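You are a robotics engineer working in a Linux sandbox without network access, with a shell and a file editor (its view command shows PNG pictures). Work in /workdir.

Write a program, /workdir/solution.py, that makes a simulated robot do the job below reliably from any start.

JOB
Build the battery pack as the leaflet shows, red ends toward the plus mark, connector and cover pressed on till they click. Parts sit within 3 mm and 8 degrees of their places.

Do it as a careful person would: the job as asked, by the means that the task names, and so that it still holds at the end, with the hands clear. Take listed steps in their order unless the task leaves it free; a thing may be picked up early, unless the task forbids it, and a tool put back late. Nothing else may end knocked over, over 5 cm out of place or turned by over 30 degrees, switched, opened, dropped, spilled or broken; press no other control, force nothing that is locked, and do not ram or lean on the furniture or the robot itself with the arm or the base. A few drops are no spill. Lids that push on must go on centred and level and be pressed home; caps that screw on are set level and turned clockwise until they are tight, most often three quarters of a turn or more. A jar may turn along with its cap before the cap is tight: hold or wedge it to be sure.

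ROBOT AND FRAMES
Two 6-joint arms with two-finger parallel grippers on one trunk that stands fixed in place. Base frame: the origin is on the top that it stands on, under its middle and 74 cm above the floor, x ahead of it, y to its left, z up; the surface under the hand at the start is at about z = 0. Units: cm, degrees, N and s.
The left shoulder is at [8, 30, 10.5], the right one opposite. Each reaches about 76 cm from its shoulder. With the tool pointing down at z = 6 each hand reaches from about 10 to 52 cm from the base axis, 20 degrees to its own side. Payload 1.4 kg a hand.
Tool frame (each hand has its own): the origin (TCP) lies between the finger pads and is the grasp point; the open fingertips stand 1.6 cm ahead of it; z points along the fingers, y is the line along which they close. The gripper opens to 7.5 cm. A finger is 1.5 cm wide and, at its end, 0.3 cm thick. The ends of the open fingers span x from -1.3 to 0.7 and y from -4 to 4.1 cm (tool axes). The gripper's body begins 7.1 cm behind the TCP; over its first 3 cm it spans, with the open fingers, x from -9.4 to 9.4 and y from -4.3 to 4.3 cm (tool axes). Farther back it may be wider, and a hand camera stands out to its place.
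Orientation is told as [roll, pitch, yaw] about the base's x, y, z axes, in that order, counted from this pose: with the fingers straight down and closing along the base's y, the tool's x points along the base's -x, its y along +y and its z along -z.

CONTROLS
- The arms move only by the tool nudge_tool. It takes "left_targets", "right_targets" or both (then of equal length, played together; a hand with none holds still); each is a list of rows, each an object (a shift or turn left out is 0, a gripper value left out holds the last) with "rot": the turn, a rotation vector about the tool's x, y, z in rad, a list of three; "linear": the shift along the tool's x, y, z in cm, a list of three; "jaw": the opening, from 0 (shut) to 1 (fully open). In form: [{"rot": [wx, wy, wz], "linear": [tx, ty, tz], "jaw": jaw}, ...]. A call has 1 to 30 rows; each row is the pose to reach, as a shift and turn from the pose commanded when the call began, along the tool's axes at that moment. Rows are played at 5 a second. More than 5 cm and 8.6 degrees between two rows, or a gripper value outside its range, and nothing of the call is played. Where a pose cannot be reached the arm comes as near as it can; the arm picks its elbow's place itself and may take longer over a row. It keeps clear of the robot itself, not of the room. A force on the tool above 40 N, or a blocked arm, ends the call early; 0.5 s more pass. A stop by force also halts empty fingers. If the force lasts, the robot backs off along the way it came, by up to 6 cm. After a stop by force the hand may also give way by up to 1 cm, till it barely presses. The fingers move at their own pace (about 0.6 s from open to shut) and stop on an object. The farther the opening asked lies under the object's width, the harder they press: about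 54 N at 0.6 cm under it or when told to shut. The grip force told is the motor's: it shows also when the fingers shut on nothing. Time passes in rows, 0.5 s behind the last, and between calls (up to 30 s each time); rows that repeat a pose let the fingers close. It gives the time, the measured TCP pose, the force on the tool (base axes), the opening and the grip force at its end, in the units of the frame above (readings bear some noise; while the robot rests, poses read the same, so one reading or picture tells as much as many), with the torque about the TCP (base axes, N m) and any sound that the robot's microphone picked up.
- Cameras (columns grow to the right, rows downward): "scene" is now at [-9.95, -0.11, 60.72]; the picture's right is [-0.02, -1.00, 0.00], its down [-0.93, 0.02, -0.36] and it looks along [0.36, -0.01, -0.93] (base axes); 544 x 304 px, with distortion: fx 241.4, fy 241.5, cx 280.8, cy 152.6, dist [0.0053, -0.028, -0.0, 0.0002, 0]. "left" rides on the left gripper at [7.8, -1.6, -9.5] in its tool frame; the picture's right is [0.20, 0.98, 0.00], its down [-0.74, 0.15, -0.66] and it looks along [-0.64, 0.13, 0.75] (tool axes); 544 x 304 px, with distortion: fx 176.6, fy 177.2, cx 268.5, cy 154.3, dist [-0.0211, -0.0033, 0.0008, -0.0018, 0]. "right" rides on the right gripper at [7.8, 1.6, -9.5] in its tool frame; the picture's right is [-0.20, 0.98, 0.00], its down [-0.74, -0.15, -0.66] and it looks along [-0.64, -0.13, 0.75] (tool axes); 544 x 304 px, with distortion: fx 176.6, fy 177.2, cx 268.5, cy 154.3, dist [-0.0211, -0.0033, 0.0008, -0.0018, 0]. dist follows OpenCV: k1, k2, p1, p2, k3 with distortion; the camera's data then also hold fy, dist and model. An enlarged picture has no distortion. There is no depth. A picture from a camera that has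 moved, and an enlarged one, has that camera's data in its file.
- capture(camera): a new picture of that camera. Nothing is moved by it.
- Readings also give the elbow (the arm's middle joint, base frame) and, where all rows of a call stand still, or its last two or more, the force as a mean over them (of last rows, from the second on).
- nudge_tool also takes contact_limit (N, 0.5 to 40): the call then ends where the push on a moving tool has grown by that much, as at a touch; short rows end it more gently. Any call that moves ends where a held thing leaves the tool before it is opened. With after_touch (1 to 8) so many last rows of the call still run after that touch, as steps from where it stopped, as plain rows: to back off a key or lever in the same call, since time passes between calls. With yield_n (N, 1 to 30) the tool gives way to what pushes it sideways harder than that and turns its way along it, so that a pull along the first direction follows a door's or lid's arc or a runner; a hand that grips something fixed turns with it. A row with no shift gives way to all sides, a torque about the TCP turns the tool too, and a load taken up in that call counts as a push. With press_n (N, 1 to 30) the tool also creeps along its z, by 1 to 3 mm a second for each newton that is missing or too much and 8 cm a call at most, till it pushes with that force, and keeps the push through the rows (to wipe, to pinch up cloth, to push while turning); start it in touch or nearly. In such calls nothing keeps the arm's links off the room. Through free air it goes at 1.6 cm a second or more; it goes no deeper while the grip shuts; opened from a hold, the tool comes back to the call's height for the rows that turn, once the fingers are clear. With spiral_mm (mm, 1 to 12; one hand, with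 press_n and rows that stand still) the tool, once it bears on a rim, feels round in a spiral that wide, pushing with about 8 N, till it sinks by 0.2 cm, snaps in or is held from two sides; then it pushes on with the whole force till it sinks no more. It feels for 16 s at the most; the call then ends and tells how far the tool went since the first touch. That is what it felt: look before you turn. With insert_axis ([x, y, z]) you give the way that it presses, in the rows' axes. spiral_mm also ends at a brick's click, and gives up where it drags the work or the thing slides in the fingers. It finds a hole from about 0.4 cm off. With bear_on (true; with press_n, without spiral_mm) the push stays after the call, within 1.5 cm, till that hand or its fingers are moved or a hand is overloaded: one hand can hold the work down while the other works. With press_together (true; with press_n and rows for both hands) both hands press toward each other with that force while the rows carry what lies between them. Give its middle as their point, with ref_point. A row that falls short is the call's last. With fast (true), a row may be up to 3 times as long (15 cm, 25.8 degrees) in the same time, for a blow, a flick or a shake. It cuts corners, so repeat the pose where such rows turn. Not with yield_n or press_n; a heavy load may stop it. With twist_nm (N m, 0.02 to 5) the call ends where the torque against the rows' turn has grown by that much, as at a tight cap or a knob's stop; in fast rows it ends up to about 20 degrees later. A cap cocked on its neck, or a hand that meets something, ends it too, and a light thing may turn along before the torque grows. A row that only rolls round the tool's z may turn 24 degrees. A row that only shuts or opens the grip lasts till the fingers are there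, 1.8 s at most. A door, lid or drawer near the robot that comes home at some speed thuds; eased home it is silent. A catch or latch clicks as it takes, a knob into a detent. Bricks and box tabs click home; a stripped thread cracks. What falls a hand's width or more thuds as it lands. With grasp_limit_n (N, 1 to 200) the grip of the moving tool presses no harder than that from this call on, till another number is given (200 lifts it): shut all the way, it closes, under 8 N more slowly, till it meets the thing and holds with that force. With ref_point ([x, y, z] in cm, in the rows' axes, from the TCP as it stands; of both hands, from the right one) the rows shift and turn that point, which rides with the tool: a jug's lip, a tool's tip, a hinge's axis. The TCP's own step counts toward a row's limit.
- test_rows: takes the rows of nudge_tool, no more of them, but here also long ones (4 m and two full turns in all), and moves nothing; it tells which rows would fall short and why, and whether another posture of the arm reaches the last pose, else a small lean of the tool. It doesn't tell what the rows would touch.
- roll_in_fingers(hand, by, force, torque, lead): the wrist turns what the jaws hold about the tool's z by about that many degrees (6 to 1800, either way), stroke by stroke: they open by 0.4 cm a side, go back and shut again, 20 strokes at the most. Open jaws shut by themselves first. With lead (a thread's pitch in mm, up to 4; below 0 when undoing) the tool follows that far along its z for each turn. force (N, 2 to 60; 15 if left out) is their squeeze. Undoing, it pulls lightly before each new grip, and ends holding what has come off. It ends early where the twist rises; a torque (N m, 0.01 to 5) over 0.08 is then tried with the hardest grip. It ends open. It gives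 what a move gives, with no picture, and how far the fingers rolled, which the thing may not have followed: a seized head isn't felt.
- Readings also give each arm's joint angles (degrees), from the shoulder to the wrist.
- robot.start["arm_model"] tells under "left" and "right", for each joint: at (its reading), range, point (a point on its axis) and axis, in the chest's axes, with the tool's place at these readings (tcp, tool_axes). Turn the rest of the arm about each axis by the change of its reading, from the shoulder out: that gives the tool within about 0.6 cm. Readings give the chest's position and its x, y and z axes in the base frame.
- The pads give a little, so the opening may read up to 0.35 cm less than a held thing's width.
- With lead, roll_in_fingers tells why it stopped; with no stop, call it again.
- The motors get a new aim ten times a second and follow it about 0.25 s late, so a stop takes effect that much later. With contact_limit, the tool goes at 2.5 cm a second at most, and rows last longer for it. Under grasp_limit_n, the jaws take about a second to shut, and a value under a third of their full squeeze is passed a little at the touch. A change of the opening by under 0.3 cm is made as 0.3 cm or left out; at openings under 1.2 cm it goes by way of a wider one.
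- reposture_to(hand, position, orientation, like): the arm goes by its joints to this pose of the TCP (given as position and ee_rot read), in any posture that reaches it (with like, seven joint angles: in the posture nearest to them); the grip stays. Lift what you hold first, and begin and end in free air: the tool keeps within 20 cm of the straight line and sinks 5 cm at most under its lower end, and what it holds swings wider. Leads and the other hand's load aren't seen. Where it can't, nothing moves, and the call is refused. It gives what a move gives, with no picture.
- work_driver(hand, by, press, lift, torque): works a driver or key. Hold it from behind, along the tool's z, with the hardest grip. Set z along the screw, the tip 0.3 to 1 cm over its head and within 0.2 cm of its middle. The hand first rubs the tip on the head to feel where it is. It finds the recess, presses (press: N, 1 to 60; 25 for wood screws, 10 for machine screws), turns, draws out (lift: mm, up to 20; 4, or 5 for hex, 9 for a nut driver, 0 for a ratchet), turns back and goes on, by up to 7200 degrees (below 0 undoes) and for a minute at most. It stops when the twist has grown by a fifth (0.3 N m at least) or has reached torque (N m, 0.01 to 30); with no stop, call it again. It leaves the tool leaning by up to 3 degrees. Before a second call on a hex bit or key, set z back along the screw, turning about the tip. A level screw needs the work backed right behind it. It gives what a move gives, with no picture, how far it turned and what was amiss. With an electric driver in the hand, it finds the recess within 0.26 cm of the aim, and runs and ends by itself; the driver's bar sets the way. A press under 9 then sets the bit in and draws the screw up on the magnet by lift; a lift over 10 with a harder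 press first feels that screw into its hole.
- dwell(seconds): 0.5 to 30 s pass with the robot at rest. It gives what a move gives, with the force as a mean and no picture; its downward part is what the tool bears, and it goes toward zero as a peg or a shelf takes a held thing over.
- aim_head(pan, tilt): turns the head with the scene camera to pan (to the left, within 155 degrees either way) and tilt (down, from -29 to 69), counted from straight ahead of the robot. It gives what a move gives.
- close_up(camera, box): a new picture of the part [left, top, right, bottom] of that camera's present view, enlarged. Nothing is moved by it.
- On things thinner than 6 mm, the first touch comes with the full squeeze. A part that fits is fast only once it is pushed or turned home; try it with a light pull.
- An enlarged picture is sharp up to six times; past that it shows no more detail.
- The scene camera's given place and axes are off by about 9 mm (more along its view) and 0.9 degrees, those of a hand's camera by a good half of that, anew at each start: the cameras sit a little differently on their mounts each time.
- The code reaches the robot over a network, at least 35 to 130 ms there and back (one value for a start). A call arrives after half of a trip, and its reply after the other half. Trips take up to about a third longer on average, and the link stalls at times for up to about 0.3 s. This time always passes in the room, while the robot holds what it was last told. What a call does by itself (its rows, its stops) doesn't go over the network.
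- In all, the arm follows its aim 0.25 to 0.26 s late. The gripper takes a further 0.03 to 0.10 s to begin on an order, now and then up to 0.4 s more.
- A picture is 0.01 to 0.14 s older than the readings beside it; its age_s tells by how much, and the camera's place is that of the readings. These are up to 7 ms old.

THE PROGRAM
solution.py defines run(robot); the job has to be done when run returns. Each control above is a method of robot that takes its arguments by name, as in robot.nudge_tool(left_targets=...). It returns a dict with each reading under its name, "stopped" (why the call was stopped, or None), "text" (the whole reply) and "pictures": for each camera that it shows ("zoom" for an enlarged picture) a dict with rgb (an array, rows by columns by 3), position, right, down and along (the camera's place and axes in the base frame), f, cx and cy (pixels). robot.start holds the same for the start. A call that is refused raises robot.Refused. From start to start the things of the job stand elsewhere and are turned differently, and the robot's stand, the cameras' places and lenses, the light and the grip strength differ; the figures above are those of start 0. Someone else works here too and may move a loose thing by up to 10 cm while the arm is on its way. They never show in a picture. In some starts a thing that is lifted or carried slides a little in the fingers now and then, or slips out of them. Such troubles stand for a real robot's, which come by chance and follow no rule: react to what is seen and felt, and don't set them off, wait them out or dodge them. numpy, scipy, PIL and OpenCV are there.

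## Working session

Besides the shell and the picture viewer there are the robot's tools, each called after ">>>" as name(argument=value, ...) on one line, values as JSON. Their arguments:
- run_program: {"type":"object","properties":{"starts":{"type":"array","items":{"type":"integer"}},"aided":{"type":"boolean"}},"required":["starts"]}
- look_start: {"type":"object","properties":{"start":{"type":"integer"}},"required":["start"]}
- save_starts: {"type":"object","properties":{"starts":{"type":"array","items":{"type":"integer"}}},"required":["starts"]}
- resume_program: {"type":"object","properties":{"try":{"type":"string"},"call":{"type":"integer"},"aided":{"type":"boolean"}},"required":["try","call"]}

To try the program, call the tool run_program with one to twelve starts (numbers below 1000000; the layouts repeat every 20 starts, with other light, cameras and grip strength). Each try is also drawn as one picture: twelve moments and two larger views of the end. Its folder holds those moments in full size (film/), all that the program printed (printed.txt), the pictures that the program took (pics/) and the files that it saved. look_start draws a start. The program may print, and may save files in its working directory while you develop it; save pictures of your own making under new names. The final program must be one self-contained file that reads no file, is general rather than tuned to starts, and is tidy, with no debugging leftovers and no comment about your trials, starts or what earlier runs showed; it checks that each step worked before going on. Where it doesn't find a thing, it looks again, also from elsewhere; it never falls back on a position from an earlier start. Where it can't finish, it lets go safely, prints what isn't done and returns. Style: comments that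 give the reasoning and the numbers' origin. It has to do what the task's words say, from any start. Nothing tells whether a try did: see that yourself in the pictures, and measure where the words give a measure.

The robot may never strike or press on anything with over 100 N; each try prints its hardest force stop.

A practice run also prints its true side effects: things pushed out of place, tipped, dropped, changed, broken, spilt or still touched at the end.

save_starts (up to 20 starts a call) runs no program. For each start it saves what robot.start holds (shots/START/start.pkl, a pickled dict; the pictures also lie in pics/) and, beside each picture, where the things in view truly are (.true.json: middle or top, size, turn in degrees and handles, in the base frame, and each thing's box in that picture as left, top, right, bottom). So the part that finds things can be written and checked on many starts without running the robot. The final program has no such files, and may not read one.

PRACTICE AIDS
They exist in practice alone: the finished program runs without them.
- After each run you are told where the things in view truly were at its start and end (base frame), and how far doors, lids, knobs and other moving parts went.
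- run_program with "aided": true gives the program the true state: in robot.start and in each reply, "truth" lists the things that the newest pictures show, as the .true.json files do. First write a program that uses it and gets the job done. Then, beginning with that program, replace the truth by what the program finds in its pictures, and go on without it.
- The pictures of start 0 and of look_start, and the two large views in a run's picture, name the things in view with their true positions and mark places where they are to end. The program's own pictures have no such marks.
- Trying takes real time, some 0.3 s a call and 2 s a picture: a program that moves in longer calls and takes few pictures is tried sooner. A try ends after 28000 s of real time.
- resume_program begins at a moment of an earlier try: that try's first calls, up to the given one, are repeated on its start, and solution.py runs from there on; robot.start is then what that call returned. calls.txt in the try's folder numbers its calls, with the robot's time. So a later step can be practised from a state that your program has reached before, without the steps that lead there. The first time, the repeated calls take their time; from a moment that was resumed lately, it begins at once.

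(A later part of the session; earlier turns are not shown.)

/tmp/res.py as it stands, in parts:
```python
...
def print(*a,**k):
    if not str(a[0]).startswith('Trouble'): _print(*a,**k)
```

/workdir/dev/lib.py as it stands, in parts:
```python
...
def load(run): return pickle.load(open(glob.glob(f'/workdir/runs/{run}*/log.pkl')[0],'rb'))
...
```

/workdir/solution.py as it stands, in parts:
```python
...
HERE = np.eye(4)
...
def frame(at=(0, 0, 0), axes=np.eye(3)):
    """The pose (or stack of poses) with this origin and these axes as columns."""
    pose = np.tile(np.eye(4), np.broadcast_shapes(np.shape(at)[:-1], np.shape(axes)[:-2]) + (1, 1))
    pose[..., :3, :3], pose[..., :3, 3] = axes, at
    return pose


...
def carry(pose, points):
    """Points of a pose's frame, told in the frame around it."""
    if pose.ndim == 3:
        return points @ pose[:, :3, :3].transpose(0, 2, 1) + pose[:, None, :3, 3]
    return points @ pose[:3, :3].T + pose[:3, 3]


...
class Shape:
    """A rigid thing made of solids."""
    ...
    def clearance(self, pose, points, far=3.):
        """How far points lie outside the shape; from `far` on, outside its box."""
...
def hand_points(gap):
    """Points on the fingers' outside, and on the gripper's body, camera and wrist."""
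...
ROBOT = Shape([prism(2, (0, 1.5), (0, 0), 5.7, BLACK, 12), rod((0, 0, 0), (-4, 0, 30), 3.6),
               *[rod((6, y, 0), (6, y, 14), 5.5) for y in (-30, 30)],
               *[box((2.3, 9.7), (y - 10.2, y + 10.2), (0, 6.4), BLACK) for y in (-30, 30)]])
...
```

>>> run_program(starts=[91,92,93,94,95,96,97,98,100,120,140,99], aided=true)

```text
start 91: the program ran to its end; ended at 744 s after 531 calls; force stops 0; side effects: none; picture: runs/049_start91/film.png
truly, at the start (base frame, cm): battery cell middle [20.9, 22.5, 1.5], turned 90.0 degrees; battery cell middle [20.9, 17.9, 1.5], turned 90.0 degrees; battery cell middle [20.9, 13.3, 1.5], turned 90.0 degrees; battery cell middle [20.9, 8.7, 1.5], turned 90.0 degrees; battery cell middle [20.9, 4.1, 1.5], turned 90.0 degrees; battery cell middle [20.9, -0.5, 1.5], turned 90.0 degrees; blue contact plate middle [20.9, -16.9, 1.4], turned -90.0 degrees; white contact plate middle [20.9, -6.5, 1.4], turned -90.0 degrees; white contact plate middle [20.9, -22.1, 1.4], turned -90.0 degrees; red contact plate middle [20.9, -11.7, 1.4], turned -90.0 degrees; protection board middle [36.1, -25.2, 0.9], turned -128.0 degrees; battery connector middle [27.6, -33.5, 0.8], turned -140.0 degrees; battery cover middle [42.9, 9.9, 0.6], turned -93.0 degrees; lid hinge middle [33.9, 36.0, 1.4], turned 0.0 degrees; lid hinge middle [33.9, 41.0, 1.4], turned 0.0 degrees; coin cell middle [26.4, 33.0, 1.0], turned -90.0 degrees
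truly, at the end (base frame, cm): battery connector middle [33.3, -12.3, 2.0], turned -90.0 degrees; battery cover middle [33.3, 0.0, 2.8], turned -90.0 degrees; memory stick middle [19.6, 50.0, 1.0], turned -90.0 degrees; processor middle [26.4, 51.8, 1.0], turned 0.0 degrees; radio card middle [26.4, 45.0, 1.0], turned -90.0 degrees; memory stick middle [19.6, 39.8, 1.0], turned -90.0 degrees; port board middle [26.4, 38.5, 1.3], turned -90.0 degrees; speaker middle [33.9, 52.5, 1.4], turned -90.0 degrees; speaker middle [33.9, 47.3, 1.4], turned -90.0 degrees; lid hinge middle [33.9, 41.0, 1.4], turned 0.0 degrees; coin cell middle [26.4, 33.0, 1.0], turned -90.0 degrees; lid hinge middle [33.9, 36.0, 1.4], turned 0.0 degrees; flat battery middle [42.4, 46.0, 1.3], turned -90.0 degrees
Trouble: the hand was stopped on its way down.
The pack is built.

start 92: the program ran to its end; ended at 665 s after 474 calls; force stops 0; side effects: none; picture: runs/049_start92/film.png
truly, at the start (base frame, cm): battery cell middle [20.9, 22.5, 1.5], turned 90.0 degrees; battery cell middle [20.9, 17.9, 1.5], turned 90.0 degrees; battery cell middle [20.9, 13.3, 1.5], turned 90.0 degrees; battery cell middle [20.8, 8.7, 1.5], turned 90.0 degrees; battery cell middle [20.9, 4.1, 1.5], turned 90.0 degrees; battery cell middle [20.9, -0.5, 1.5], turned 90.0 degrees; blue contact plate middle [20.9, -16.9, 1.4], turned -90.0 degrees; white contact plate middle [20.9, -6.5, 1.4], turned -90.0 degrees; white contact plate middle [20.9, -22.1, 1.4], turned -90.0 degrees; red contact plate middle [20.9, -11.7, 1.4], turned -90.0 degrees; protection board middle [33.4, -23.6, 0.9], turned 29.0 degrees; battery connector middle [8.2, 2.0, 0.8], turned 35.0 degrees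; battery cover middle [43.9, 9.0, 0.6], turned -90.0 degrees; lid hinge middle [33.9, 36.0, 1.4], turned 0.0 degrees; lid hinge middle [33.9, 41.0, 1.4], turned 0.0 degrees; coin cell middle [26.4, 33.0, 1.0], turned -90.0 degrees
truly, at the end (base frame, cm): battery connector middle [33.3, -12.3, 2.0], turned -90.0 degrees; battery cover middle [33.3, 0.0, 2.8], turned -90.0 degrees; memory stick middle [19.6, 50.0, 1.0], turned -90.0 degrees; processor middle [26.4, 51.8, 1.0], turned 0.0 degrees; memory stick middle [19.6, 39.8, 1.0], turned -90.0 degrees; radio card middle [26.4, 45.0, 1.0], turned -90.0 degrees; port board middle [26.4, 38.5, 1.3], turned -90.0 degrees; speaker middle [33.9, 52.5, 1.4], turned -90.0 degrees; speaker middle [33.9, 47.3, 1.4], turned -90.0 degrees; lid hinge middle [33.9, 41.0, 1.4], turned 0.0 degrees; coin cell middle [26.4, 33.0, 1.0], turned -90.0 degrees; lid hinge middle [33.9, 36.0, 1.4], turned 0.0 degrees; flat battery middle [42.4, 46.0, 1.3], turned -90.0 degrees
The pack is built.

start 93: the program ran to its end; ended at 695 s after 469 calls; force stops 0; side effects: none; picture: runs/049_start93/film.png
truly, at the start (base frame, cm): battery cell middle [25.9, 27.5, 1.5], turned 90.0 degrees; battery cell middle [25.9, 22.9, 1.5], turned 90.0 degrees; battery cell middle [25.9, 18.3, 1.5], turned 90.0 degrees; battery cell middle [25.9, 13.7, 1.5], turned 90.0 degrees; battery cell middle [25.9, 9.1, 1.5], turned 90.0 degrees; battery cell middle [25.6, 2.6, 1.4], turned 86.0 degrees; blue contact plate middle [25.9, -11.9, 1.4], turned -90.0 degrees; white contact plate middle [25.9, -17.1, 1.4], turned -90.0 degrees; red contact plate middle [25.9, -6.7, 1.4], turned -90.0 degrees; protection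 board middle [36.4, -21.8, 0.9], turned -100.0 degrees; battery connector middle [26.9, -28.6, 0.8], turned 124.0 degrees; battery cover middle [48.3, 15.2, 0.6], turned -89.0 degrees; lid hinge middle [38.9, 41.0, 1.4], turned 0.0 degrees; coin cell middle [31.4, 38.0, 1.0], turned -90.0 degrees; port board middle [31.4, 43.5, 1.3], turned -90.0 degrees; lid hinge middle [38.9, 46.0, 1.4], turned 0.0 degrees
truly, at the end (base frame, cm): battery cell middle [36.8, 4.9, 2.1], turned 0.0 degrees; battery connector middle [38.3, -7.3, 2.0], turned 90.0 degrees; battery cover middle [38.3, 5.0, 2.8], turned -90.0 degrees; memory stick middle [24.6, 55.0, 1.0], turned -90.0 degrees; memory stick middle [24.6, 44.8, 1.0], turned -90.0 degrees; radio card middle [31.4, 50.0, 1.0], turned -90.0 degrees; processor middle [31.4, 56.8, 1.0], turned 0.0 degrees; port board middle [31.4, 43.5, 1.3], turned -90.0 degrees; coin cell middle [31.4, 38.0, 1.0], turned -90.0 degrees; speaker middle [38.9, 52.3, 1.4], turned -90.0 degrees; lid hinge middle [38.9, 46.0, 1.4], turned 0.0 degrees; speaker middle [38.9, 57.5, 1.4], turned -90.0 degrees; lid hinge middle [38.9, 41.0, 1.4], turned 0.0 degrees; flat battery middle [47.4, 51.0, 1.3], turned -90.0 degrees
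The pack is built.

start 94: the program ran to its end; ended at 778 s after 561 calls; force stops 0; side effects: none; picture: runs/049_start94/film.png
truly, at the start (base frame, cm): battery cell middle [20.9, 17.5, 1.5], turned 90.0 degrees; battery cell middle [20.9, 12.9, 1.5], turned 90.0 degrees; battery cell middle [20.9, 8.3, 1.5], turned 90.0 degrees; battery cell middle [20.9, 3.7, 1.5], turned 90.0 degrees; battery cell middle [20.9, -0.9, 1.5], turned 90.0 degrees; battery cell middle [20.9, -5.5, 1.5], turned 90.0 degrees; blue contact plate middle [20.9, -21.9, 1.4], turned -90.0 degrees; white contact plate middle [20.9, -11.5, 1.4], turned -90.0 degrees; white contact plate middle [20.9, -27.1, 1.4], turned -90.0 degrees; red contact plate middle [20.9, -16.7, 1.4], turned -90.0 degrees; protection board middle [23.0, -37.6, 0.9], turned 90.0 degrees; battery connector middle [33.6, -24.5, 0.8], turned 101.0 degrees; battery cover middle [41.2, 12.6, 0.6], turned -90.0 degrees; lid hinge middle [33.9, 31.0, 1.4], turned 0.0 degrees; lid hinge middle [33.9, 36.0, 1.4], turned 0.0 degrees; flat battery middle [42.4, 41.0, 1.3], turned -90.0 degrees
truly, at the end (base frame, cm): battery connector middle [33.3, -17.3, 2.0], turned 89.0 degrees; battery cover middle [33.3, -5.0, 2.8], turned -90.0 degrees; memory stick middle [19.6, 45.0, 1.0], turned -90.0 degrees; processor middle [26.4, 46.8, 1.0], turned 0.0 degrees; radio card middle [26.4, 40.0, 1.0], turned -90.0 degrees; memory stick middle [19.6, 34.8, 1.0], turned -90.0 degrees; speaker middle [33.9, 47.5, 1.4], turned -90.0 degrees; speaker middle [33.9, 42.3, 1.4], turned -90.0 degrees; port board middle [26.4, 33.5, 1.3], turned -90.0 degrees; lid hinge middle [33.9, 36.0, 1.4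], turned 0.0 degrees; coin cell middle [26.4, 28.0, 1.0], turned -90.0 degrees; lid hinge middle [33.9, 31.0, 1.4], turned 0.0 degrees; flat battery middle [42.4, 41.0, 1.3], turned -90.0 degrees
The pack is built.

start 95: the program ran to its end; ended at 712 s after 522 calls; force stops 0; side effects: none; picture: runs/049_start95/film.png
truly, at the start (base frame, cm): battery cell middle [25.9, 22.5, 1.5], turned 90.0 degrees; battery cell middle [25.9, 17.9, 1.5], turned 90.0 degrees; battery cell middle [25.9, 13.3, 1.5], turned 90.0 degrees; battery cell middle [25.9, 8.7, 1.5], turned 90.0 degrees; battery cell middle [25.9, 4.1, 1.5], turned 90.0 degrees; battery cell middle [25.9, -0.5, 1.5], turned 90.0 degrees; blue contact plate middle [25.9, -16.9, 1.4], turned -90.0 degrees; white contact plate middle [25.9, -6.5, 1.4], turned -90.0 degrees; white contact plate middle [25.9, -22.1, 1.4], turned -90.0 degrees; red contact plate middle [25.9, -11.7, 1.4], turned -90.0 degrees; protection board middle [39.0, -22.3, 0.9], turned -16.0 degrees; battery connector middle [51.3, -27.4, 0.8], turned -12.0 degrees; battery cover middle [48.5, 10.5, 0.6], turned -96.0 degrees; lid hinge middle [38.9, 36.0, 1.4], turned 0.0 degrees; coin cell middle [31.4, 33.0, 1.0], turned -90.0 degrees; lid hinge middle [38.9, 41.0, 1.4], turned 0.0 degrees
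truly, at the end (base frame, cm): battery connector middle [38.3, -12.3, 2.0], turned 90.0 degrees; battery cover middle [38.3, 0.0, 2.8], turned -90.0 degrees; memory stick middle [24.6, 50.0, 1.0], turned -90.0 degrees; memory stick middle [24.6, 39.8, 1.0], turned -90.0 degrees; processor middle [31.4, 51.8, 1.0], turned 0.0 degrees; radio card middle [31.4, 45.0, 1.0], turned -90.0 degrees; port board middle [31.4, 38.5, 1.3], turned -90.0 degrees; speaker middle [38.9, 52.5, 1.4], turned -90.0 degrees; speaker middle [38.9, 47.3, 1.4], turned -90.0 degrees; coin cell middle [31.4, 33.0, 1.0], turned -90.0 degrees; lid hinge middle [38.9, 41.0, 1.4], turned 0.0 degrees; lid hinge middle [38.9, 36.0, 1.4], turned 0.0 degrees; flat battery middle [47.4, 46.0, 1.3], turned -90.0 degrees
The pack is built.

start 96: the program ran to its end; ended at 715 s after 497 calls; force stops 0; side effects: none; picture: runs/049_start96/film.png
truly, at the start (base frame, cm): battery cell middle [25.9, 22.5, 1.5], turned 90.0 degrees; battery cell middle [25.9, 17.9, 1.5], turned 90.0 degrees; battery cell middle [25.6, 13.3, 1.5], turned 90.0 degrees; battery cell middle [25.9, 8.7, 1.5], turned 90.0 degrees; battery cell middle [25.9, 4.1, 1.5], turned 90.0 degrees; battery cell middle [26.0, -0.5, 1.5], turned 90.0 degrees; blue contact plate middle [25.9, -16.9, 1.4], turned -90.0 degrees; white contact plate middle [25.9, -6.5, 1.4], turned -90.0 degrees; white contact plate middle [25.9, -22.1, 1.4], turned -90.0 degrees; red contact plate middle [25.9, -11.7, 1.4], turned -90.0 degrees; protection board middle [45.2, -14.7, 1.2], turned -115.0 degrees; battery connector middle [34.3, -18.3, 0.8], turned -54.0 degrees; battery cover middle [47.6, 10.7, 0.6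], turned -90.0 degrees; lid hinge middle [38.9, 36.0, 1.4], turned 0.0 degrees; coin cell middle [31.4, 33.0, 1.0], turned -90.0 degrees; lid hinge middle [38.9, 41.0, 1.4], turned 0.0 degrees
truly, at the end (base frame, cm): battery connector middle [38.3, -12.3, 2.0], turned -90.0 degrees; battery cover middle [38.3, 0.0, 2.8], turned -90.0 degrees; memory stick middle [24.6, 50.0, 1.0], turned -90.0 degrees; memory stick middle [24.6, 39.8, 1.0], turned -90.0 degrees; processor middle [31.4, 51.8, 1.0], turned 0.0 degrees; radio card middle [31.4, 45.0, 1.0], turned -90.0 degrees; port board middle [31.4, 38.5, 1.3], turned -90.0 degrees; speaker middle [38.9, 52.5, 1.4], turned -90.0 degrees; speaker middle [38.9, 47.3, 1.4], turned -90.0 degrees; coin cell middle [31.4, 33.0, 1.0], turned -90.0 degrees; lid hinge middle [38.9, 41.0, 1.4], turned 0.0 degrees; lid hinge middle [38.9, 36.0, 1.4], turned 0.0 degrees; flat battery middle [47.4, 46.0, 1.3], turned -90.0 degrees
The pack is built.

start 97: the program ran to its end; ended at 663 s after 462 calls; force stops 0; side effects: none; picture: runs/049_start97/film.png
truly, at the start (base frame, cm): battery cell middle [25.9, 22.5, 1.5], turned 90.0 degrees; battery cell middle [25.9, 17.9, 1.5], turned 90.0 degrees; battery cell middle [25.9, 13.3, 1.5], turned 90.0 degrees; battery cell middle [25.9, 8.7, 1.5], turned 90.0 degrees; battery cell middle [25.8, 4.1, 1.5], turned 90.0 degrees; battery cell middle [26.3, -2.8, 1.4], turned 92.0 degrees; blue contact plate middle [25.9, -16.9, 1.4], turned -90.0 degrees; white contact plate middle [25.9, -6.5, 1.4], turned -90.0 degrees; white contact plate middle [25.9, -22.1, 1.4], turned -90.0 degrees; red contact plate middle [25.9, -11.7, 1.4],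 turned -90.0 degrees; protection board middle [43.9, -25.7, 0.9], turned -87.0 degrees; battery connector middle [34.0, -18.7, 0.8], turned -13.0 degrees; battery cover middle [48.5, 13.1, 0.6], turned -88.0 degrees; lid hinge middle [38.9, 36.0, 1.4], turned 0.0 degrees; coin cell middle [31.4, 33.0, 1.0], turned -90.0 degrees; lid hinge middle [38.9, 41.0, 1.4], turned 0.0 degrees
truly, at the end (base frame, cm): battery connector middle [38.3, -12.3, 2.0], turned -91.0 degrees; battery cover middle [38.3, 0.0, 2.8], turned -90.0 degrees; memory stick middle [24.6, 50.0, 1.0], turned -90.0 degrees; processor middle [31.4, 51.8, 1.0], turned 0.0 degrees; memory stick middle [24.6, 39.8, 1.0], turned -90.0 degrees; radio card middle [31.4, 45.0, 1.0], turned -90.0 degrees; port board middle [31.4, 38.5, 1.3], turned -90.0 degrees; speaker middle [38.9, 52.5, 1.4], turned -90.0 degrees; speaker middle [38.9, 47.3, 1.4], turned -90.0 degrees; coin cell middle [31.4, 33.0, 1.0], turned -90.0 degrees; lid hinge middle [38.9, 41.0, 1.4], turned 0.0 degrees; lid hinge middle [38.9, 36.0, 1.4], turned 0.0 degrees; flat battery middle [47.4, 46.0, 1.3], turned -90.0 degrees
The pack is built.

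start 98: the program ran to its end; ended at 666 s after 489 calls; force stops 0; side effects: none; picture: runs/049_start98/film.png
truly, at the start (base frame, cm): battery cell middle [25.9, 32.5, 1.5], turned 90.0 degrees; battery cell middle [25.9, 27.9, 1.5], turned 90.0 degrees; battery cell middle [26.4, 23.3, 1.5], turned 90.0 degrees; battery cell middle [25.9, 18.7, 1.5], turned 90.0 degrees; battery cell middle [25.9, 14.1, 1.5], turned 90.0 degrees; battery cell middle [26.0, 6.6, 1.4], turned 91.0 degrees; white contact plate middle [25.9, -12.1, 1.4], turned -90.0 degrees; protection board middle [28.6, -22.6, 0.9], turned -45.0 degrees; battery connector middle [18.2, -0.1, 0.8], turned 27.0 degrees; battery cover middle [46.3, 22.9, 0.6], turned -73.0 degrees; coin cell middle [31.4, 43.0, 1.0], turned -90.0 degrees; lid hinge middle [38.9, 46.0, 1.4], turned 0.0 degrees; port board middle [31.4, 48.5, 1.3], turned -90.0 degrees; lid hinge middle [38.9, 51.0, 1.4], turned 0.0 degrees; memory stick middle [24.6, 49.8, 1.0], turned -90.0 degrees; leaflet middle [64.4, 16.6, 13.3], turned -89.0 degrees
truly, at the end (base frame, cm): battery cell middle [39.1, 9.9, 2.1], turned 0.0 degrees; battery cell middle [39.1, 17.1, 2.1], turned 180.0 degrees; battery connector middle [38.3, -2.3, 2.0], turned -90.0 degrees; battery cover middle [38.3, 10.0, 2.8], turned -90.0 degrees; memory stick middle [24.6, 49.8, 1.0], turned -90.0 degrees; memory stick middle [24.6, 60.0, 1.0], turned -90.0 degrees; port board middle [31.4, 48.5, 1.3], turned -90.0 degrees; radio card middle [31.4, 55.0, 1.0], turned -90.0 degrees; coin cell middle [31.4, 43.0, 1.0], turned -90.0 degrees; processor middle [31.4, 61.8, 1.0], turned 0.0 degrees; lid hinge middle [38.9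, 51.0, 1.4], turned 0.0 degrees; lid hinge middle [38.9, 46.0, 1.4], turned 0.0 degrees; speaker middle [38.9, 57.3, 1.4], turned -90.0 degrees; speaker middle [38.9, 62.5, 1.4], turned -90.0 degrees; flat battery middle [47.4, 56.0, 1.3], turned -90.0 degrees
The pack is built.

start 100: the program ran to its end; ended at 1005 s after 620 calls; force stops 0; side effects: none; picture: runs/049_start100/film.png
truly, at the start (base frame, cm): battery cell middle [15.9, 22.5, 1.5], turned 90.0 degrees; battery cell middle [15.9, 17.9, 1.5], turned 90.0 degrees; battery cell middle [15.9, 13.3, 1.5], turned 90.0 degrees; battery cell middle [15.9, 8.7, 1.5], turned 90.0 degrees; battery cell middle [15.9, 4.1, 1.5], turned 90.0 degrees; battery cell middle [15.4, -2.8, 1.4], turned 92.0 degrees; blue contact plate middle [15.9, -16.9, 1.4], turned -90.0 degrees; white contact plate middle [15.9, -6.5, 1.4], turned -90.0 degrees; white contact plate middle [15.9, -22.1, 1.4], turned -90.0 degrees; red contact plate middle [15.9, -11.7, 1.4], turned -90.0 degrees; protection board middle [0.6, -16.3, 0.9], turned 78.0 degrees; battery connector middle [36.0, -4.7, 0.8], turned -18.0 degrees; battery cover middle [38.2, 11.1, 0.6], turned -87.0 degrees; lid hinge middle [28.9, 36.0, 1.4], turned 0.0 degrees; lid hinge middle [28.9, 41.0, 1.4], turned 0.0 degrees; flat battery middle [37.4, 46.0, 1.3], turned -90.0 degrees
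truly, at the end (base frame, cm): battery connector middle [28.3, -12.3, 2.0], turned -91.0 degrees; battery cover middle [28.3, 0.0, 2.8], turned -90.0 degrees; processor middle [21.4, 51.8, 1.0], turned 0.0 degrees; radio card middle [21.4, 45.0, 1.0], turned -90.0 degrees; speaker middle [28.9, 52.5, 1.4], turned -90.0 degrees; speaker middle [28.9, 47.3, 1.4], turned -90.0 degrees; port board middle [21.4, 38.5, 1.3], turned -90.0 degrees; lid hinge middle [28.9, 41.0, 1.4], turned 0.0 degrees; coin cell middle [21.4, 33.0, 1.0], turned -90.0 degrees; lid hinge middle [28.9, 36.0, 1.4], turned 0.0 degrees; flat battery middle [37.4, 46.0, 1.3], turned -90.0 degrees; leaflet middle [54.3, 74.0, 13.3], turned -90.0 degrees
Trouble: the arm was stopped on its way.
Trouble: the hand was stopped on its way down.
Trouble: the arm was stopped on its way.
Trouble: the hand was stopped on its way down.
Trouble: the arm was stopped on its way.
Trouble: the hand was stopped on its way down.
The pack is built.

start 120: the program ran to its end; ended at 846 s after 551 calls; force stops 0; side effects: none; picture: runs/049_start120/film.png
truly, at the start (base frame, cm): battery cell middle [15.9, 22.5, 1.5], turned 90.0 degrees; battery cell middle [15.9, 17.9, 1.5], turned 90.0 degrees; battery cell middle [15.9, 13.3, 1.5], turned 90.0 degrees; battery cell middle [15.9, 8.7, 1.5], turned 90.0 degrees; battery cell middle [15.9, 4.1, 1.5], turned 90.0 degrees; battery cell middle [15.4, -2.8, 1.4], turned 92.0 degrees; blue contact plate middle [15.9, -16.9, 1.4], turned -90.0 degrees; white contact plate middle [15.9, -6.5, 1.4], turned -90.0 degrees; white contact plate middle [15.9, -22.1, 1.4], turned -90.0 degrees; red contact plate middle [15.9, -11.7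, 1.4], turned -90.0 degrees; protection board middle [0.6, -16.3, 0.9], turned 78.0 degrees; battery connector middle [36.0, -4.7, 0.8], turned -18.0 degrees; battery cover middle [38.2, 11.1, 0.6], turned -87.0 degrees; lid hinge middle [28.9, 36.0, 1.4], turned 0.0 degrees; lid hinge middle [28.9, 41.0, 1.4], turned 0.0 degrees; flat battery middle [37.4, 46.0, 1.3], turned -90.0 degrees
truly, at the end (base frame, cm): battery connector middle [28.3, -12.3, 2.0], turned -91.0 degrees; battery cover middle [28.3, 0.0, 2.8], turned -90.0 degrees; processor middle [21.4, 51.8, 1.0], turned 0.0 degrees; radio card middle [21.4, 45.0, 1.0], turned -90.0 degrees; speaker middle [28.9, 52.5, 1.4], turned -90.0 degrees; memory stick middle [14.6, 39.8, 1.0], turned -90.0 degrees; speaker middle [28.9, 47.3, 1.4], turned -90.0 degrees; port board middle [21.4, 38.5, 1.3], turned -90.0 degrees; lid hinge middle [28.9, 41.0, 1.4], turned 0.0 degrees; coin cell middle [21.4, 33.0, 1.0], turned -90.0 degrees; lid hinge middle [28.9, 36.0, 1.4], turned 0.0 degrees; flat battery middle [37.4, 46.0, 1.3], turned -90.0 degrees; leaflet middle [54.3, 74.0, 13.3], turned -90.0 degrees
Trouble: the arm was stopped on its way.
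Trouble: the hand was stopped on its way down.
The pack is built.

start 140: the program ran to its end; ended at 682 s after 461 calls; force stops 0; side effects: none; picture: runs/049_start140/film.png
truly, at the start (base frame, cm): battery cell middle [15.9, 22.5, 1.5], turned 90.0 degrees; battery cell middle [15.9, 17.9, 1.5], turned 90.0 degrees; battery cell middle [15.9, 13.3, 1.5], turned 90.0 degrees; battery cell middle [15.9, 8.7, 1.5], turned 90.0 degrees; battery cell middle [15.9, 4.1, 1.5], turned 90.0 degrees; battery cell middle [15.4, -2.8, 1.4], turned 92.0 degrees; blue contact plate middle [15.9, -16.9, 1.4], turned -90.0 degrees; white contact plate middle [15.9, -6.5, 1.4], turned -90.0 degrees; white contact plate middle [15.9, -22.1, 1.4], turned -90.0 degrees; red contact plate middle [15.9, -11.7, 1.4], turned -90.0 degrees; protection board middle [0.6, -16.3, 0.9], turned 78.0 degrees; battery connector middle [36.0, -4.7, 0.8], turned -18.0 degrees; battery cover middle [38.2, 11.1, 0.6], turned -87.0 degrees; lid hinge middle [28.9, 36.0, 1.4], turned 0.0 degrees; lid hinge middle [28.9, 41.0, 1.4], turned 0.0 degrees; flat battery middle [37.4, 46.0, 1.3], turned -90.0 degrees
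truly, at the end (base frame, cm): battery connector middle [28.3, -12.3, 2.0], turned -90.0 degrees; battery cover middle [28.3, 0.0, 2.8], turned -90.0 degrees; processor middle [21.4, 51.8, 1.0], turned 0.0 degrees; radio card middle [21.4, 45.0, 1.0], turned -90.0 degrees; speaker middle [28.9, 52.5, 1.4], turned -90.0 degrees; memory stick middle [14.6, 39.8, 1.0], turned -90.0 degrees; speaker middle [28.9, 47.3, 1.4], turned -90.0 degrees; port board middle [21.4, 38.5, 1.3], turned -90.0 degrees; lid hinge middle [28.9, 41.0, 1.4], turned 0.0 degrees; coin cell middle [21.4, 33.0, 1.0], turned -90.0 degrees; lid hinge middle [28.9, 36.0, 1.4], turned 0.0 degrees; flat battery middle [37.4, 46.0, 1.3], turned -90.0 degrees; leaflet middle [54.3, 74.0, 13.3], turned -90.0 degrees
The pack is built.

start 99: the program ran to its end; ended at 667 s after 479 calls; force stops 0; side effects: none; picture: runs/049_start99/film.png
truly, at the start (base frame, cm): battery cell middle [20.9, 17.5, 1.5], turned 90.0 degrees; battery cell middle [20.9, 12.9, 1.5], turned 90.0 degrees; battery cell middle [20.9, 8.3, 1.5], turned 90.0 degrees; battery cell middle [20.9, 3.7, 1.5], turned 90.0 degrees; battery cell middle [20.9, -0.9, 1.5], turned 90.0 degrees; battery cell middle [20.9, -5.5, 1.5], turned 90.0 degrees; blue contact plate middle [20.9, -21.9, 1.4], turned -90.0 degrees; white contact plate middle [20.9, -11.5, 1.4], turned -90.0 degrees; white contact plate middle [20.9, -27.1, 1.4], turned -90.0 degrees; red contact plate middle [20.9, -16.7, 1.4], turned -90.0 degrees; protection board middle [1.8, -13.0, 0.9], turned -32.0 degrees; battery connector middle [38.5, -33.7, 0.8], turned 22.0 degrees; battery cover middle [43.4, 17.9, 0.7], turned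 -94.0 degrees; lid hinge middle [33.9, 31.0, 1.4], turned 0.0 degrees; lid hinge middle [33.9, 36.0, 1.4], turned 0.0 degrees; flat battery middle [42.4, 41.0, 1.3], turned -90.0 degrees
truly, at the end (base frame, cm): battery connector middle [33.3, -17.3, 2.0], turned 90.0 degrees; battery cover middle [33.3, -5.0, 2.8], turned -90.0 degrees; memory stick middle [19.6, 45.0, 1.0], turned -90.0 degrees; processor middle [26.4, 46.8, 1.0], turned 0.0 degrees; radio card middle [26.4, 40.0, 1.0], turned -90.0 degrees; memory stick middle [19.6, 34.8, 1.0], turned -90.0 degrees; speaker middle [33.9, 47.5, 1.4], turned -90.0 degrees; speaker middle [33.9, 42.3, 1.4], turned -90.0 degrees; port board middle [26.4, 33.5, 1.3], turned -90.0 degrees; lid hinge middle [33.9, 36.0, 1.4], turned 0.0 degrees; coin cell middle [26.4, 28.0, 1.0], turned -90.0 degrees; lid hinge middle [33.9, 31.0, 1.4], turned 0.0 degrees; flat battery middle [42.4, 41.0, 1.3], turned -90.0 degrees
The pack is built.
```

```bash
cd /workdir; for s in 91 100 120 140; do echo == $s; grep -E "plan .*board|! nudge_tool [lr]|TROUBLE|set_down" runs/049_start$s/notes.txt | cut -c1-200; done; grep -B12 TROUBLE runs/049_start91/notes.txt | cut -c1-200; for r in runs/049_*; do echo "$r taps=$(grep -c '\] left' $r/notes.txt) felt=$(grep -c 'felt' $r/notes.txt) comb=$(grep -c '\] comb' $r/notes.txt) setdown=$(grep -c '\] set_down' $r/notes.txt) pick=$(grep -c '\] pick' $r/notes.txt) trimmed=$(grep -c trimmed $r/notes.txt) $(tail -1 $r/notes.txt)"; done
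```

```text
== 91
[56] plan right board [  2.91 -25.21   0.9 ] grasp [0.52 0.   1.8 ] [-0.14  0.   -0.99] seat [2.4 0.  2.1]
[93]    ! nudge_tool left hand out of reach, approached as far as the arm can: row 8 (row 8: the arm would meet the robot's body; short by 0.4 cm and 0.0 degrees)
[94] TROUBLE the hand was stopped on its way down
== 100
[57] plan right board [-27.74 -16.08   0.9 ] grasp [-1.88  0.    1.8 ] [-0.14  0.   -0.99] seat [2.4 0.  2.1]
[59]    ! nudge_tool right hand out of reach, approached as far as the arm can: row 6 (row 6: the arm would meet the robot's body; short by 1.3 cm and 2.0 degrees)
[60] TROUBLE the arm was stopped on its way
[75] plan left board [-27.74 -16.09   0.9 ] grasp [-0.73  0.    1.79] [ 0.28 -0.   -0.96] seat [2.4 0.  2.1]
[84]    ! nudge_tool left hand out of reach, approached as far as the arm can: row 8 (row 8: the arm would meet the robot's body; short by 0.5 cm and 0.0 degrees)
[85] TROUBLE the hand was stopped on its way down
[100] plan right board [-27.74 -16.08   0.9 ] grasp [ 1.88 -0.    1.8 ] [ 0.14 -0.   -0.99] seat [2.4 0.  2.1]
[102]    ! nudge_tool right hand out of reach, approached as far as the arm can: row 5 (row 5: the arm would meet the robot's body; short by 0.8 cm and 2.0 degrees)
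[103] TROUBLE the arm was stopped on its way
[118] plan left board [-27.74 -16.08   0.9 ] grasp [-1.45  0.    1.74] [-0.42  0.   -0.91] seat [2.4 0.  2.1]
[121] plan right board [-26.11  -8.13   0.9 ] grasp [-5.02  0.    1.8 ] [ 0.14 -0.   -0.99] seat [2.4 0.  2.1]
[126] plan left board [-27.7 -16.1   0.9] grasp [0.73 0.   1.79] [-0.28  0.   -0.96] seat [2.4 0.  2.1]
[137]    ! nudge_tool left hand out of reach, approached as far as the arm can: row 8 (row 8: the arm would meet the robot's body; short by 0.4 cm and 0.0 degrees)
[138] TROUBLE the hand was stopped on its way down
[141]    ! nudge_tool left hand out of reach, approached as far as the arm can: row 1 (row 1: the arm would meet the robot's body; short by 0.5 cm and 1.0 degrees)
[141] TROUBLE the arm was stopped on its way
[156] plan right board [-27.74 -16.08   0.9 ] grasp [0.3  0.   1.78] [ 0.  0. -1.] seat [2.4 0.  2.1]
[468]    ! nudge_tool left hand out of reach, approached as far as the arm can: row 8 (row 8: the arm would meet the robot's body; short by 0.5 cm and 0.0 degrees)
[469] TROUBLE the hand was stopped on its way down
[497] set_down left t=890
== 120
[57] plan right board [-27.65 -16.25   0.9 ] grasp [-1.88  0.    1.8 ] [-0.14  0.   -0.99] seat [2.4 0.  2.1]
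[59]    ! nudge_tool right hand out of reach, approached as far as the arm can: row 6 (row 6: the arm would meet the robot's body; short by 0.8 cm and 1.0 degrees)
[60] TROUBLE the arm was stopped on its way
[75] plan left board [-27.65 -16.25   0.9 ] grasp [-0.52  0.    1.8 ] [ 0.14 -0.   -0.99] seat [2.4 0.  2.1]
[84]    ! nudge_tool left hand out of reach, approached as far as the arm can: row 5 (row 5: the arm would meet the robot's body; short by 0.4 cm and 0.0 degrees)
[85] TROUBLE the hand was stopped on its way down
[100] plan left board [-27.65 -16.25   0.9 ] grasp [ 1.45 -0.    1.74] [ 0.42 -0.   -0.91] seat [2.4 0.  2.1]
[431] set_down left t=704
== 140
[56] plan right board [-27.53 -16.32   0.9 ] grasp [ 1.88 -0.    1.8 ] [ 0.14 -0.   -0.99] seat [2.4 0.  2.1]
[75]    miss [0.09 0.04 0.05]
[79] left [-0.04  0.02  0.09  0.12 -0.38  0.09] 0 0
[80]    gap 1.25 -> 1.3 0.0
[83]    fit105 fitted jig q0.76 n1552 [-0.   -0.02 -0.   -0.06 -0.18 -0.16  0.01]
[83]    fit107 looks_seated board q0.60 n151 [-0.05  0.    0.   -0.02  0.16 -0.03  0.03]
[83] seated board [ 0.    0.05  0.    0.16  0.02 -0.03] 0.6
[83] plan left blue plate [-12.4 -16.9   1.4] grasp [0.07 0.   1.88] [ 0.14  0.   -0.99] seat [-0.36 10.65  2.1 ]
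[83] pick left blue plate t=161
[87]    identify blue plate [(0.49, -12.7, -17.2), (0.03, -15.9, -18.9)]
[87]    sighted [0.84, 0.84] [ -0.35  -0.3    0.     0.35   0.03 179.56]
[92]    last blue plate q0.53 n99 [-0.11  0.15  0.    0.    0.08  0.04]
[93]    ! nudge_tool left hand out of reach, approached as far as the arm can: row 8 (row 8: the arm would meet the robot's body; short by 0.4 cm and 0.0 degrees)
[94] TROUBLE the hand was stopped on its way down
runs/049_start100 taps=15 felt=0 comb=0 setdown=1 pick=21 trimmed=0 [619] end t=1006
runs/049_start120 taps=16 felt=0 comb=0 setdown=1 pick=16 trimmed=0 [551] end t=830
runs/049_start140 taps=13 felt=0 comb=0 setdown=0 pick=13 trimmed=1 [461] end t=698
runs/049_start91 taps=14 felt=1 comb=0 setdown=0 pick=14 trimmed=1 [531] end t=751
runs/049_start92 taps=14 felt=0 comb=1 setdown=0 pick=13 trimmed=0 [474] end t=675
runs/049_start93 taps=13 felt=0 comb=0 setdown=0 pick=13 trimmed=0 [469] end t=684
runs/049_start94 taps=17 felt=0 comb=1 setdown=0 pick=13 trimmed=1 [561] end t=804
runs/049_start95 taps=15 felt=0 comb=0 setdown=0 pick=13 trimmed=0 [522] end t=721
runs/049_start96 taps=14 felt=0 comb=0 setdown=0 pick=13 trimmed=1 [497] end t=695
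runs/049_start97 taps=13 felt=0 comb=0 setdown=0 pick=13 trimmed=1 [462] end t=688
runs/049_start98 taps=14 felt=1 comb=0 setdown=0 pick=13 trimmed=0 [489] end t=685
runs/049_start99 taps=15 felt=0 comb=0 setdown=0 pick=13 trimmed=1 [479] end t=673
```

```bash
cd /workdir && cat dev/calls.py | head -30; cat > /tmp/q.py <<'E'
import pickle,glob,numpy as np,runpy
from scipy.spatial.transform import Rotation as R
np.set_printoptions(precision=1,suppress=True,linewidth=200)
for f in sorted(glob.glob('/workdir/runs/04[2-9]_*/calls.pkl')):
    C=pickle.load(open(f,'rb'))
    for i,(n,k,r) in enumerate(C):
        if n=='nudge_tool' and "robot's body" in r.get('text',''):
            s='left' if 'left_targets' in k else 'right'
            t=[l for l in r['text'].split('\n') if 'body' in l][0]
            print(f.split('/')[3],i+1,s,np.array(r[s+'_position']),np.array(r[s+'_ee_rot']),np.array(r[s+'_joint angles'])[[0,1,3,4,5,6]],'gap',r[s+'_finger_gap'],len(k[s+'_targets']),t[t.index('row'):][:7],t[t.index('short'):][:16])
E
python3 /tmp/q.py
```

```text
import sys,pickle,glob,numpy as np
np.set_printoptions(precision=2,suppress=True,linewidth=200)
C=pickle.load(open(sorted(glob.glob('/workdir/runs/%s*'%sys.argv[1]))[0]+'/calls.pkl','rb'))
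for i in range(int(sys.argv[2]),int(sys.argv[3])+1):
    n,k,r=C[i-1]
    if n!='nudge_tool': continue
    h=[s for s in('left','right') if s+'_targets' in k][0];T=k[h+'_targets']
    print(i,len(T),np.array(T[-1]['linear']),np.degrees(T[-1]['rot']),'->',r[h+'_position'],r[h+'_ee_rot'],'F',r[h+'_wrist_force'],'g',r[h+'_finger_gap'],r[h+'_joint angles'] if len(sys.argv)>4 else '','STOP' if r['stopped'] else '')
048_start80 58 right [ -2.9 -13.5   8.3] [ 0.  -7.3 78.6] [114.2 -15.9 126.9  63.1  94.2  35.4] gap 7.23 7 row 6 ( short by 0.9 cm 
048_start80 83 left [  0.1 -17.6   3. ] [   1.1  -18.4 -104. ] [97.3 41.6 69.3 50.7 89.  -6.4] gap 2.64 8 row 7 ( short by 0.3 cm 
048_start80 87 left [  3.4 -17.3   6.8] [  1.  -17.5 -99.9] [93.3 40.4 62.5 59.6 89.  -6.3] gap 2.64 30 row 1 ( short by 0.5 cm 
048_start80 104 right [ -3.  -13.5   8.5] [ 0.2 -6.9 78.2] [114.2 -15.8 126.5  63.7  93.9  35.8] gap 7.23 18 row 17  short by 1.0 cm 
049_start100 59 right [ -2.9 -13.7   8.7] [ 0.1 -6.4 78.2] [114.  -15.7 126.   64.5  93.7  35.6] gap 7.2 7 row 6 ( short by 1.3 cm 
049_start100 84 left [ -0.  -17.4   3. ] [   0.8  -18.  -103.4] [97.4 41.5 69.4 51.1 89.  -5.7] gap 2.7 8 row 8 ( short by 0.5 cm 
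049_start100 102 right [  2.4 -10.6   8.1] [-0.4 -7.4 64.6] [ 97.2 -13.4 125.6  61.8  94.3  32.3] gap 7.2 9 row 5 ( short by 0.8 cm 
049_start100 137 left [ -0.1 -17.6   2.9] [   0.9  -17.6 -103. ] [97.6 42.5 67.6 52.3 89.3 -5.2] gap 2.6 8 row 8 ( short by 0.4 cm 
049_start100 141 left [  3.3 -17.5   7. ] [  0.8 -16.6 -99. ] [93.5 42.  59.2 62.2 89.2 -5.3] gap 2.6 30 row 1 ( short by 0.5 cm 
049_start100 468 left [15.7 16.6  2.5] [  2.1   1.9 178.2] [  69.4  -29.7  149.7   57.3   90.9 -112.5] gap 4.05 8 row 8 ( short by 0.5 cm 
049_start120 59 right [ -2.9 -13.5   8.2] [-0.1 -7.1 78.2] [114.3 -15.8 127.   63.   94.2  35.9] gap 7.22 7 row 6 ( short by 0.8 cm 
049_start120 84 left [  0.1 -17.8   3.5] [   0.4  -10.6 -104.1] [97.3 52.2 48.5 68.6 89.1 -6.7] gap 2.6 8 row 5 ( short by 0.4 cm 
049_start91 93 left [ 19.9 -18.5   3. ] [  1.5   9.1 177.7] [  81.8   51.5   54.1   71.2   98.7 -100.8] gap 2.59 8 row 8 ( short by 0.4 cm 
```

```bash
cd /workdir && cat > /tmp/q.py <<'E'
import pickle,glob,numpy as np,runpy,os
os.chdir('/tmp')
g=runpy.run_path('/workdir/solution.py');globals().update(g)
np.set_printoptions(precision=1,suppress=True,linewidth=200)
def cl(r,s):
    axes = Rotation.from_euler("xyz", r[s+"_ee_rot"], degrees=True).as_matrix()
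    P=frame(r[s+"_position"], axes @ np.diag([-1, 1, -1]))
    pts=np.vstack(hand_points(r[s+'_finger_gap']));W=carry(P,pts)
    per=[Shape([so]).clearance(HERE,W,30) for so in ROBOT.solids]
    fore=np.linspace(carry(P,np.array([-4.4,0,-24])),r[s+'_elbow'],12)
    f=Shape([ROBOT.solids[1]]).clearance(HERE,fore,30)
    return np.array([p.min() for p in per]),pts[per[int(np.argmin([p.min() for p in per]))].argmin()],f.min(),fore[f.argmin()]
for f in sorted(glob.glob('/workdir/runs/0[34][0-9]_*/calls.pkl')):
    C=pickle.load(open(f,'rb'));low=[]
    for i,(n,k,r) in enumerate(C):
        if n=='nudge_tool' and 'text' in r:
            s='left' if 'left_targets' in k else 'right'
            if "robot's body" in r['text']: print(f.split('/')[3],i+1,s,np.array(r[s+'_position']),'elb %d'%r[s+'_joint angles'][3],*cl(r,s))
E
OMP_NUM_THREADS=1 python3 /tmp/q.py | cut -c1-170; for s in 048_start80 048_start79 049_start99 049_start92; do grep -E "plan .*(board|connector)" runs/$s/notes.txt | cut -c1-140; done
```

```text
032_start0 50 left [  0.  -17.9   3.5] elb 48 [ 7.6  2.6  0.4 30.6  0.3 25.9] [-2.2  2.8 -2.9] 2.04557466506958 [ 2.2  0.5 26.9]
032_start12 378 left [ 5.5 -0.3  7.5] elb 91 [ 4.2 -0.8 12.5 16.3  9.2 11.5] [ 6.5 -3.5 -7.6] 10.211360931396484 [10.4  0.3 31.6]
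038_start40 66 left [  0.2 -17.9   3.7] elb 48 [ 7.8  2.7  0.3 30.6  0.3 25.9] [-9.4  3.5 -7.6] 2.1999874114990234 [ 2.3  0.6 27.1]
038_start40 116 left [ 14.7 -18.5   4.1] elb 55 [ 9.4 10.1  2.  35.1 -0.1 30.4] [-4.8  2.8 -2.9] 6.666999340057373 [ 6.9  1.1 27.6]
041_start60 58 right [ -2.8 -13.4   8.3] elb 126 [ 6.7  1.4  3.8 29.8  4.7 24.2] [-10.5   3.5 -17. ] 8.38861083984375 [ -2.6 -12.1  32.7]
041_start60 319 left [15.6 16.6  2.5] elb 149 [ 9.3 10.8 34.9  3.1 30.1  0.8] [-6.6 -4.4 -5. ] 18.076326370239258 [10.8 17.6 26.4]
048_start80 58 right [ -2.9 -13.5   8.3] elb 126 [ 6.7  1.5  3.8 29.9  4.7 24.3] [-10.5   3.5 -17. ] 8.448688507080078 [ -2.6 -12.2  32.7]
048_start80 83 left [  0.1 -17.6   3. ] elb 69 [ 5.6  1.4  1.5 30.   0.3 24.6] [-2.2  2.9 -2.9] 2.468996047973633 [ 2.1 -0.7 28.8]
048_start80 87 left [  3.4 -17.3   6.8] elb 62 [ 9.6  2.4  2.  28.6  0.6 24.4] [-1.9  1.9  0.4] 4.644477844238281 [ 4.3 -0.5 30.8]
048_start80 104 right [ -3.  -13.5   8.5] elb 126 [ 6.8  1.4  3.9 29.8  4.9 24.3] [-10.5   3.5 -17. ] 8.41081428527832 [ -2.6 -12.1  32.8]
049_start100 59 right [ -2.9 -13.7   8.7] elb 126 [ 7.   1.4  3.9 29.8  4.8 24.2] [-10.5   3.5 -17. ] 8.350706100463867 [ -2.5 -12.   33. ]
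049_start100 84 left [ -0.  -17.4   3. ] elb 69 [ 5.7  1.1  1.7 29.6  0.4 24.4] [-3.5  2.9 -2.9] 2.4058165550231934 [ 2.1 -0.6 28.8]
049_start100 102 right [  2.4 -10.6   8.1] elb 125 [ 4.9 -0.3  4.6 25.6  6.4 21.3] [-6.6  5.9 -5. ] 8.161275863647461 [ 2.8 -9.4 32.4]
049_start100 137 left [ -0.1 -17.6   2.9] elb 67 [ 5.8  1.2  1.5 30.1  0.4 24.6] [-2.2  2.8 -2.9] 2.387279510498047 [ 2.  -1.  28.7]
049_start100 141 left [  3.3 -17.5   7. ] elb 59 [10.   2.6  1.8 28.9  0.5 24.7] [-1.4  1.7  1. ] 4.702977657318115 [ 4.2 -1.1 30.6]
049_start100 468 left [15.7 16.6  2.5] elb 149 [ 9.2 10.7 34.9  3.1 30.2  0.7] [-6.6 -4.4 -5. ] 18.041532516479492 [10.5 17.6 26.3]
049_start120 59 right [ -2.9 -13.5   8.2] elb 127 [ 6.8  1.5  3.9 29.9  4.7 24.3] [-10.5   3.5 -17. ] 8.39828109741211 [ -2.7 -12.1  32.6]
049_start120 84 left [  0.1 -17.8   3.5] elb 48 [ 7.8  2.6  0.3 30.6  0.4 25.8] [-9.4  3.5 -7.6] 2.1555418968200684 [ 2.3  0.5 27. ]
049_start91 93 left [ 19.9 -18.5   3. ] elb 54 [11.  12.2  3.5 35.3  2.1 30.6] [-9.4  0.  -7.1] 9.110528945922852 [ 9.9  0.7 26.7]
[56] plan right board [-27.56 -16.31   0.9 ] grasp [-1.88  0.    1.8 ] [-0.14  0.   -0.99] seat [2.4 0.  2.1]
[74] plan left board [-27.56 -16.31   0.9 ] grasp [0.73 0.   1.79] [-0.28  0.   -0.96] seat [2.4 0.  2.1]
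[102] plan right board [-27.56 -16.31   0.9 ] grasp [ 1.88 -0.    1.8 ] [ 0.14 -0.   -0.99] seat [2.4 0.  2.1]
[120] plan left board [-27.56 -16.31   0.9 ] grasp [-0.73  0.    1.79] [ 0.28 -0.   -0.96] seat [2.4 0.  2.1]
[471] plan right connector [ 7.77 -4.75  0.8 ] grasp [0.3 0.  1.7] [ 0.  0. -1.] seat [  0.   -12.35   2.  ]
[57] plan left board [-31.4   -8.23   0.9 ] grasp [2.92 0.   1.8 ] [-0.14  0.   -0.99] seat [2.4 0.  2.1]
[352] plan right connector [  5.18 -28.52   0.8 ] grasp [-0.3  0.   1.7] [ 0.  0. -1.] seat [  0.   -12.35   2.  ]
[59] plan left board [-31.51  -7.86   0.9 ] grasp [2.92 0.   1.8 ] [-0.14  0.   -0.99] seat [2.4 0.  2.1]
[390] plan right connector [  5.31 -28.69   0.8 ] grasp [-0.3  0.   1.7] [ 0.  0. -1.] seat [  0.   -12.35   2.  ]
[55] plan right board [  0.19 -23.63   0.9 ] grasp [-0.3   0.    1.78] [ 0.  0. -1.] seat [2.4 0.  2.1]
[373] plan left connector [-25.22   1.45   0.8 ] grasp [ 0.43 -0.    1.8 ] [-0.14  0.   -0.99] seat [  0.   -12.35   2.  ]
```

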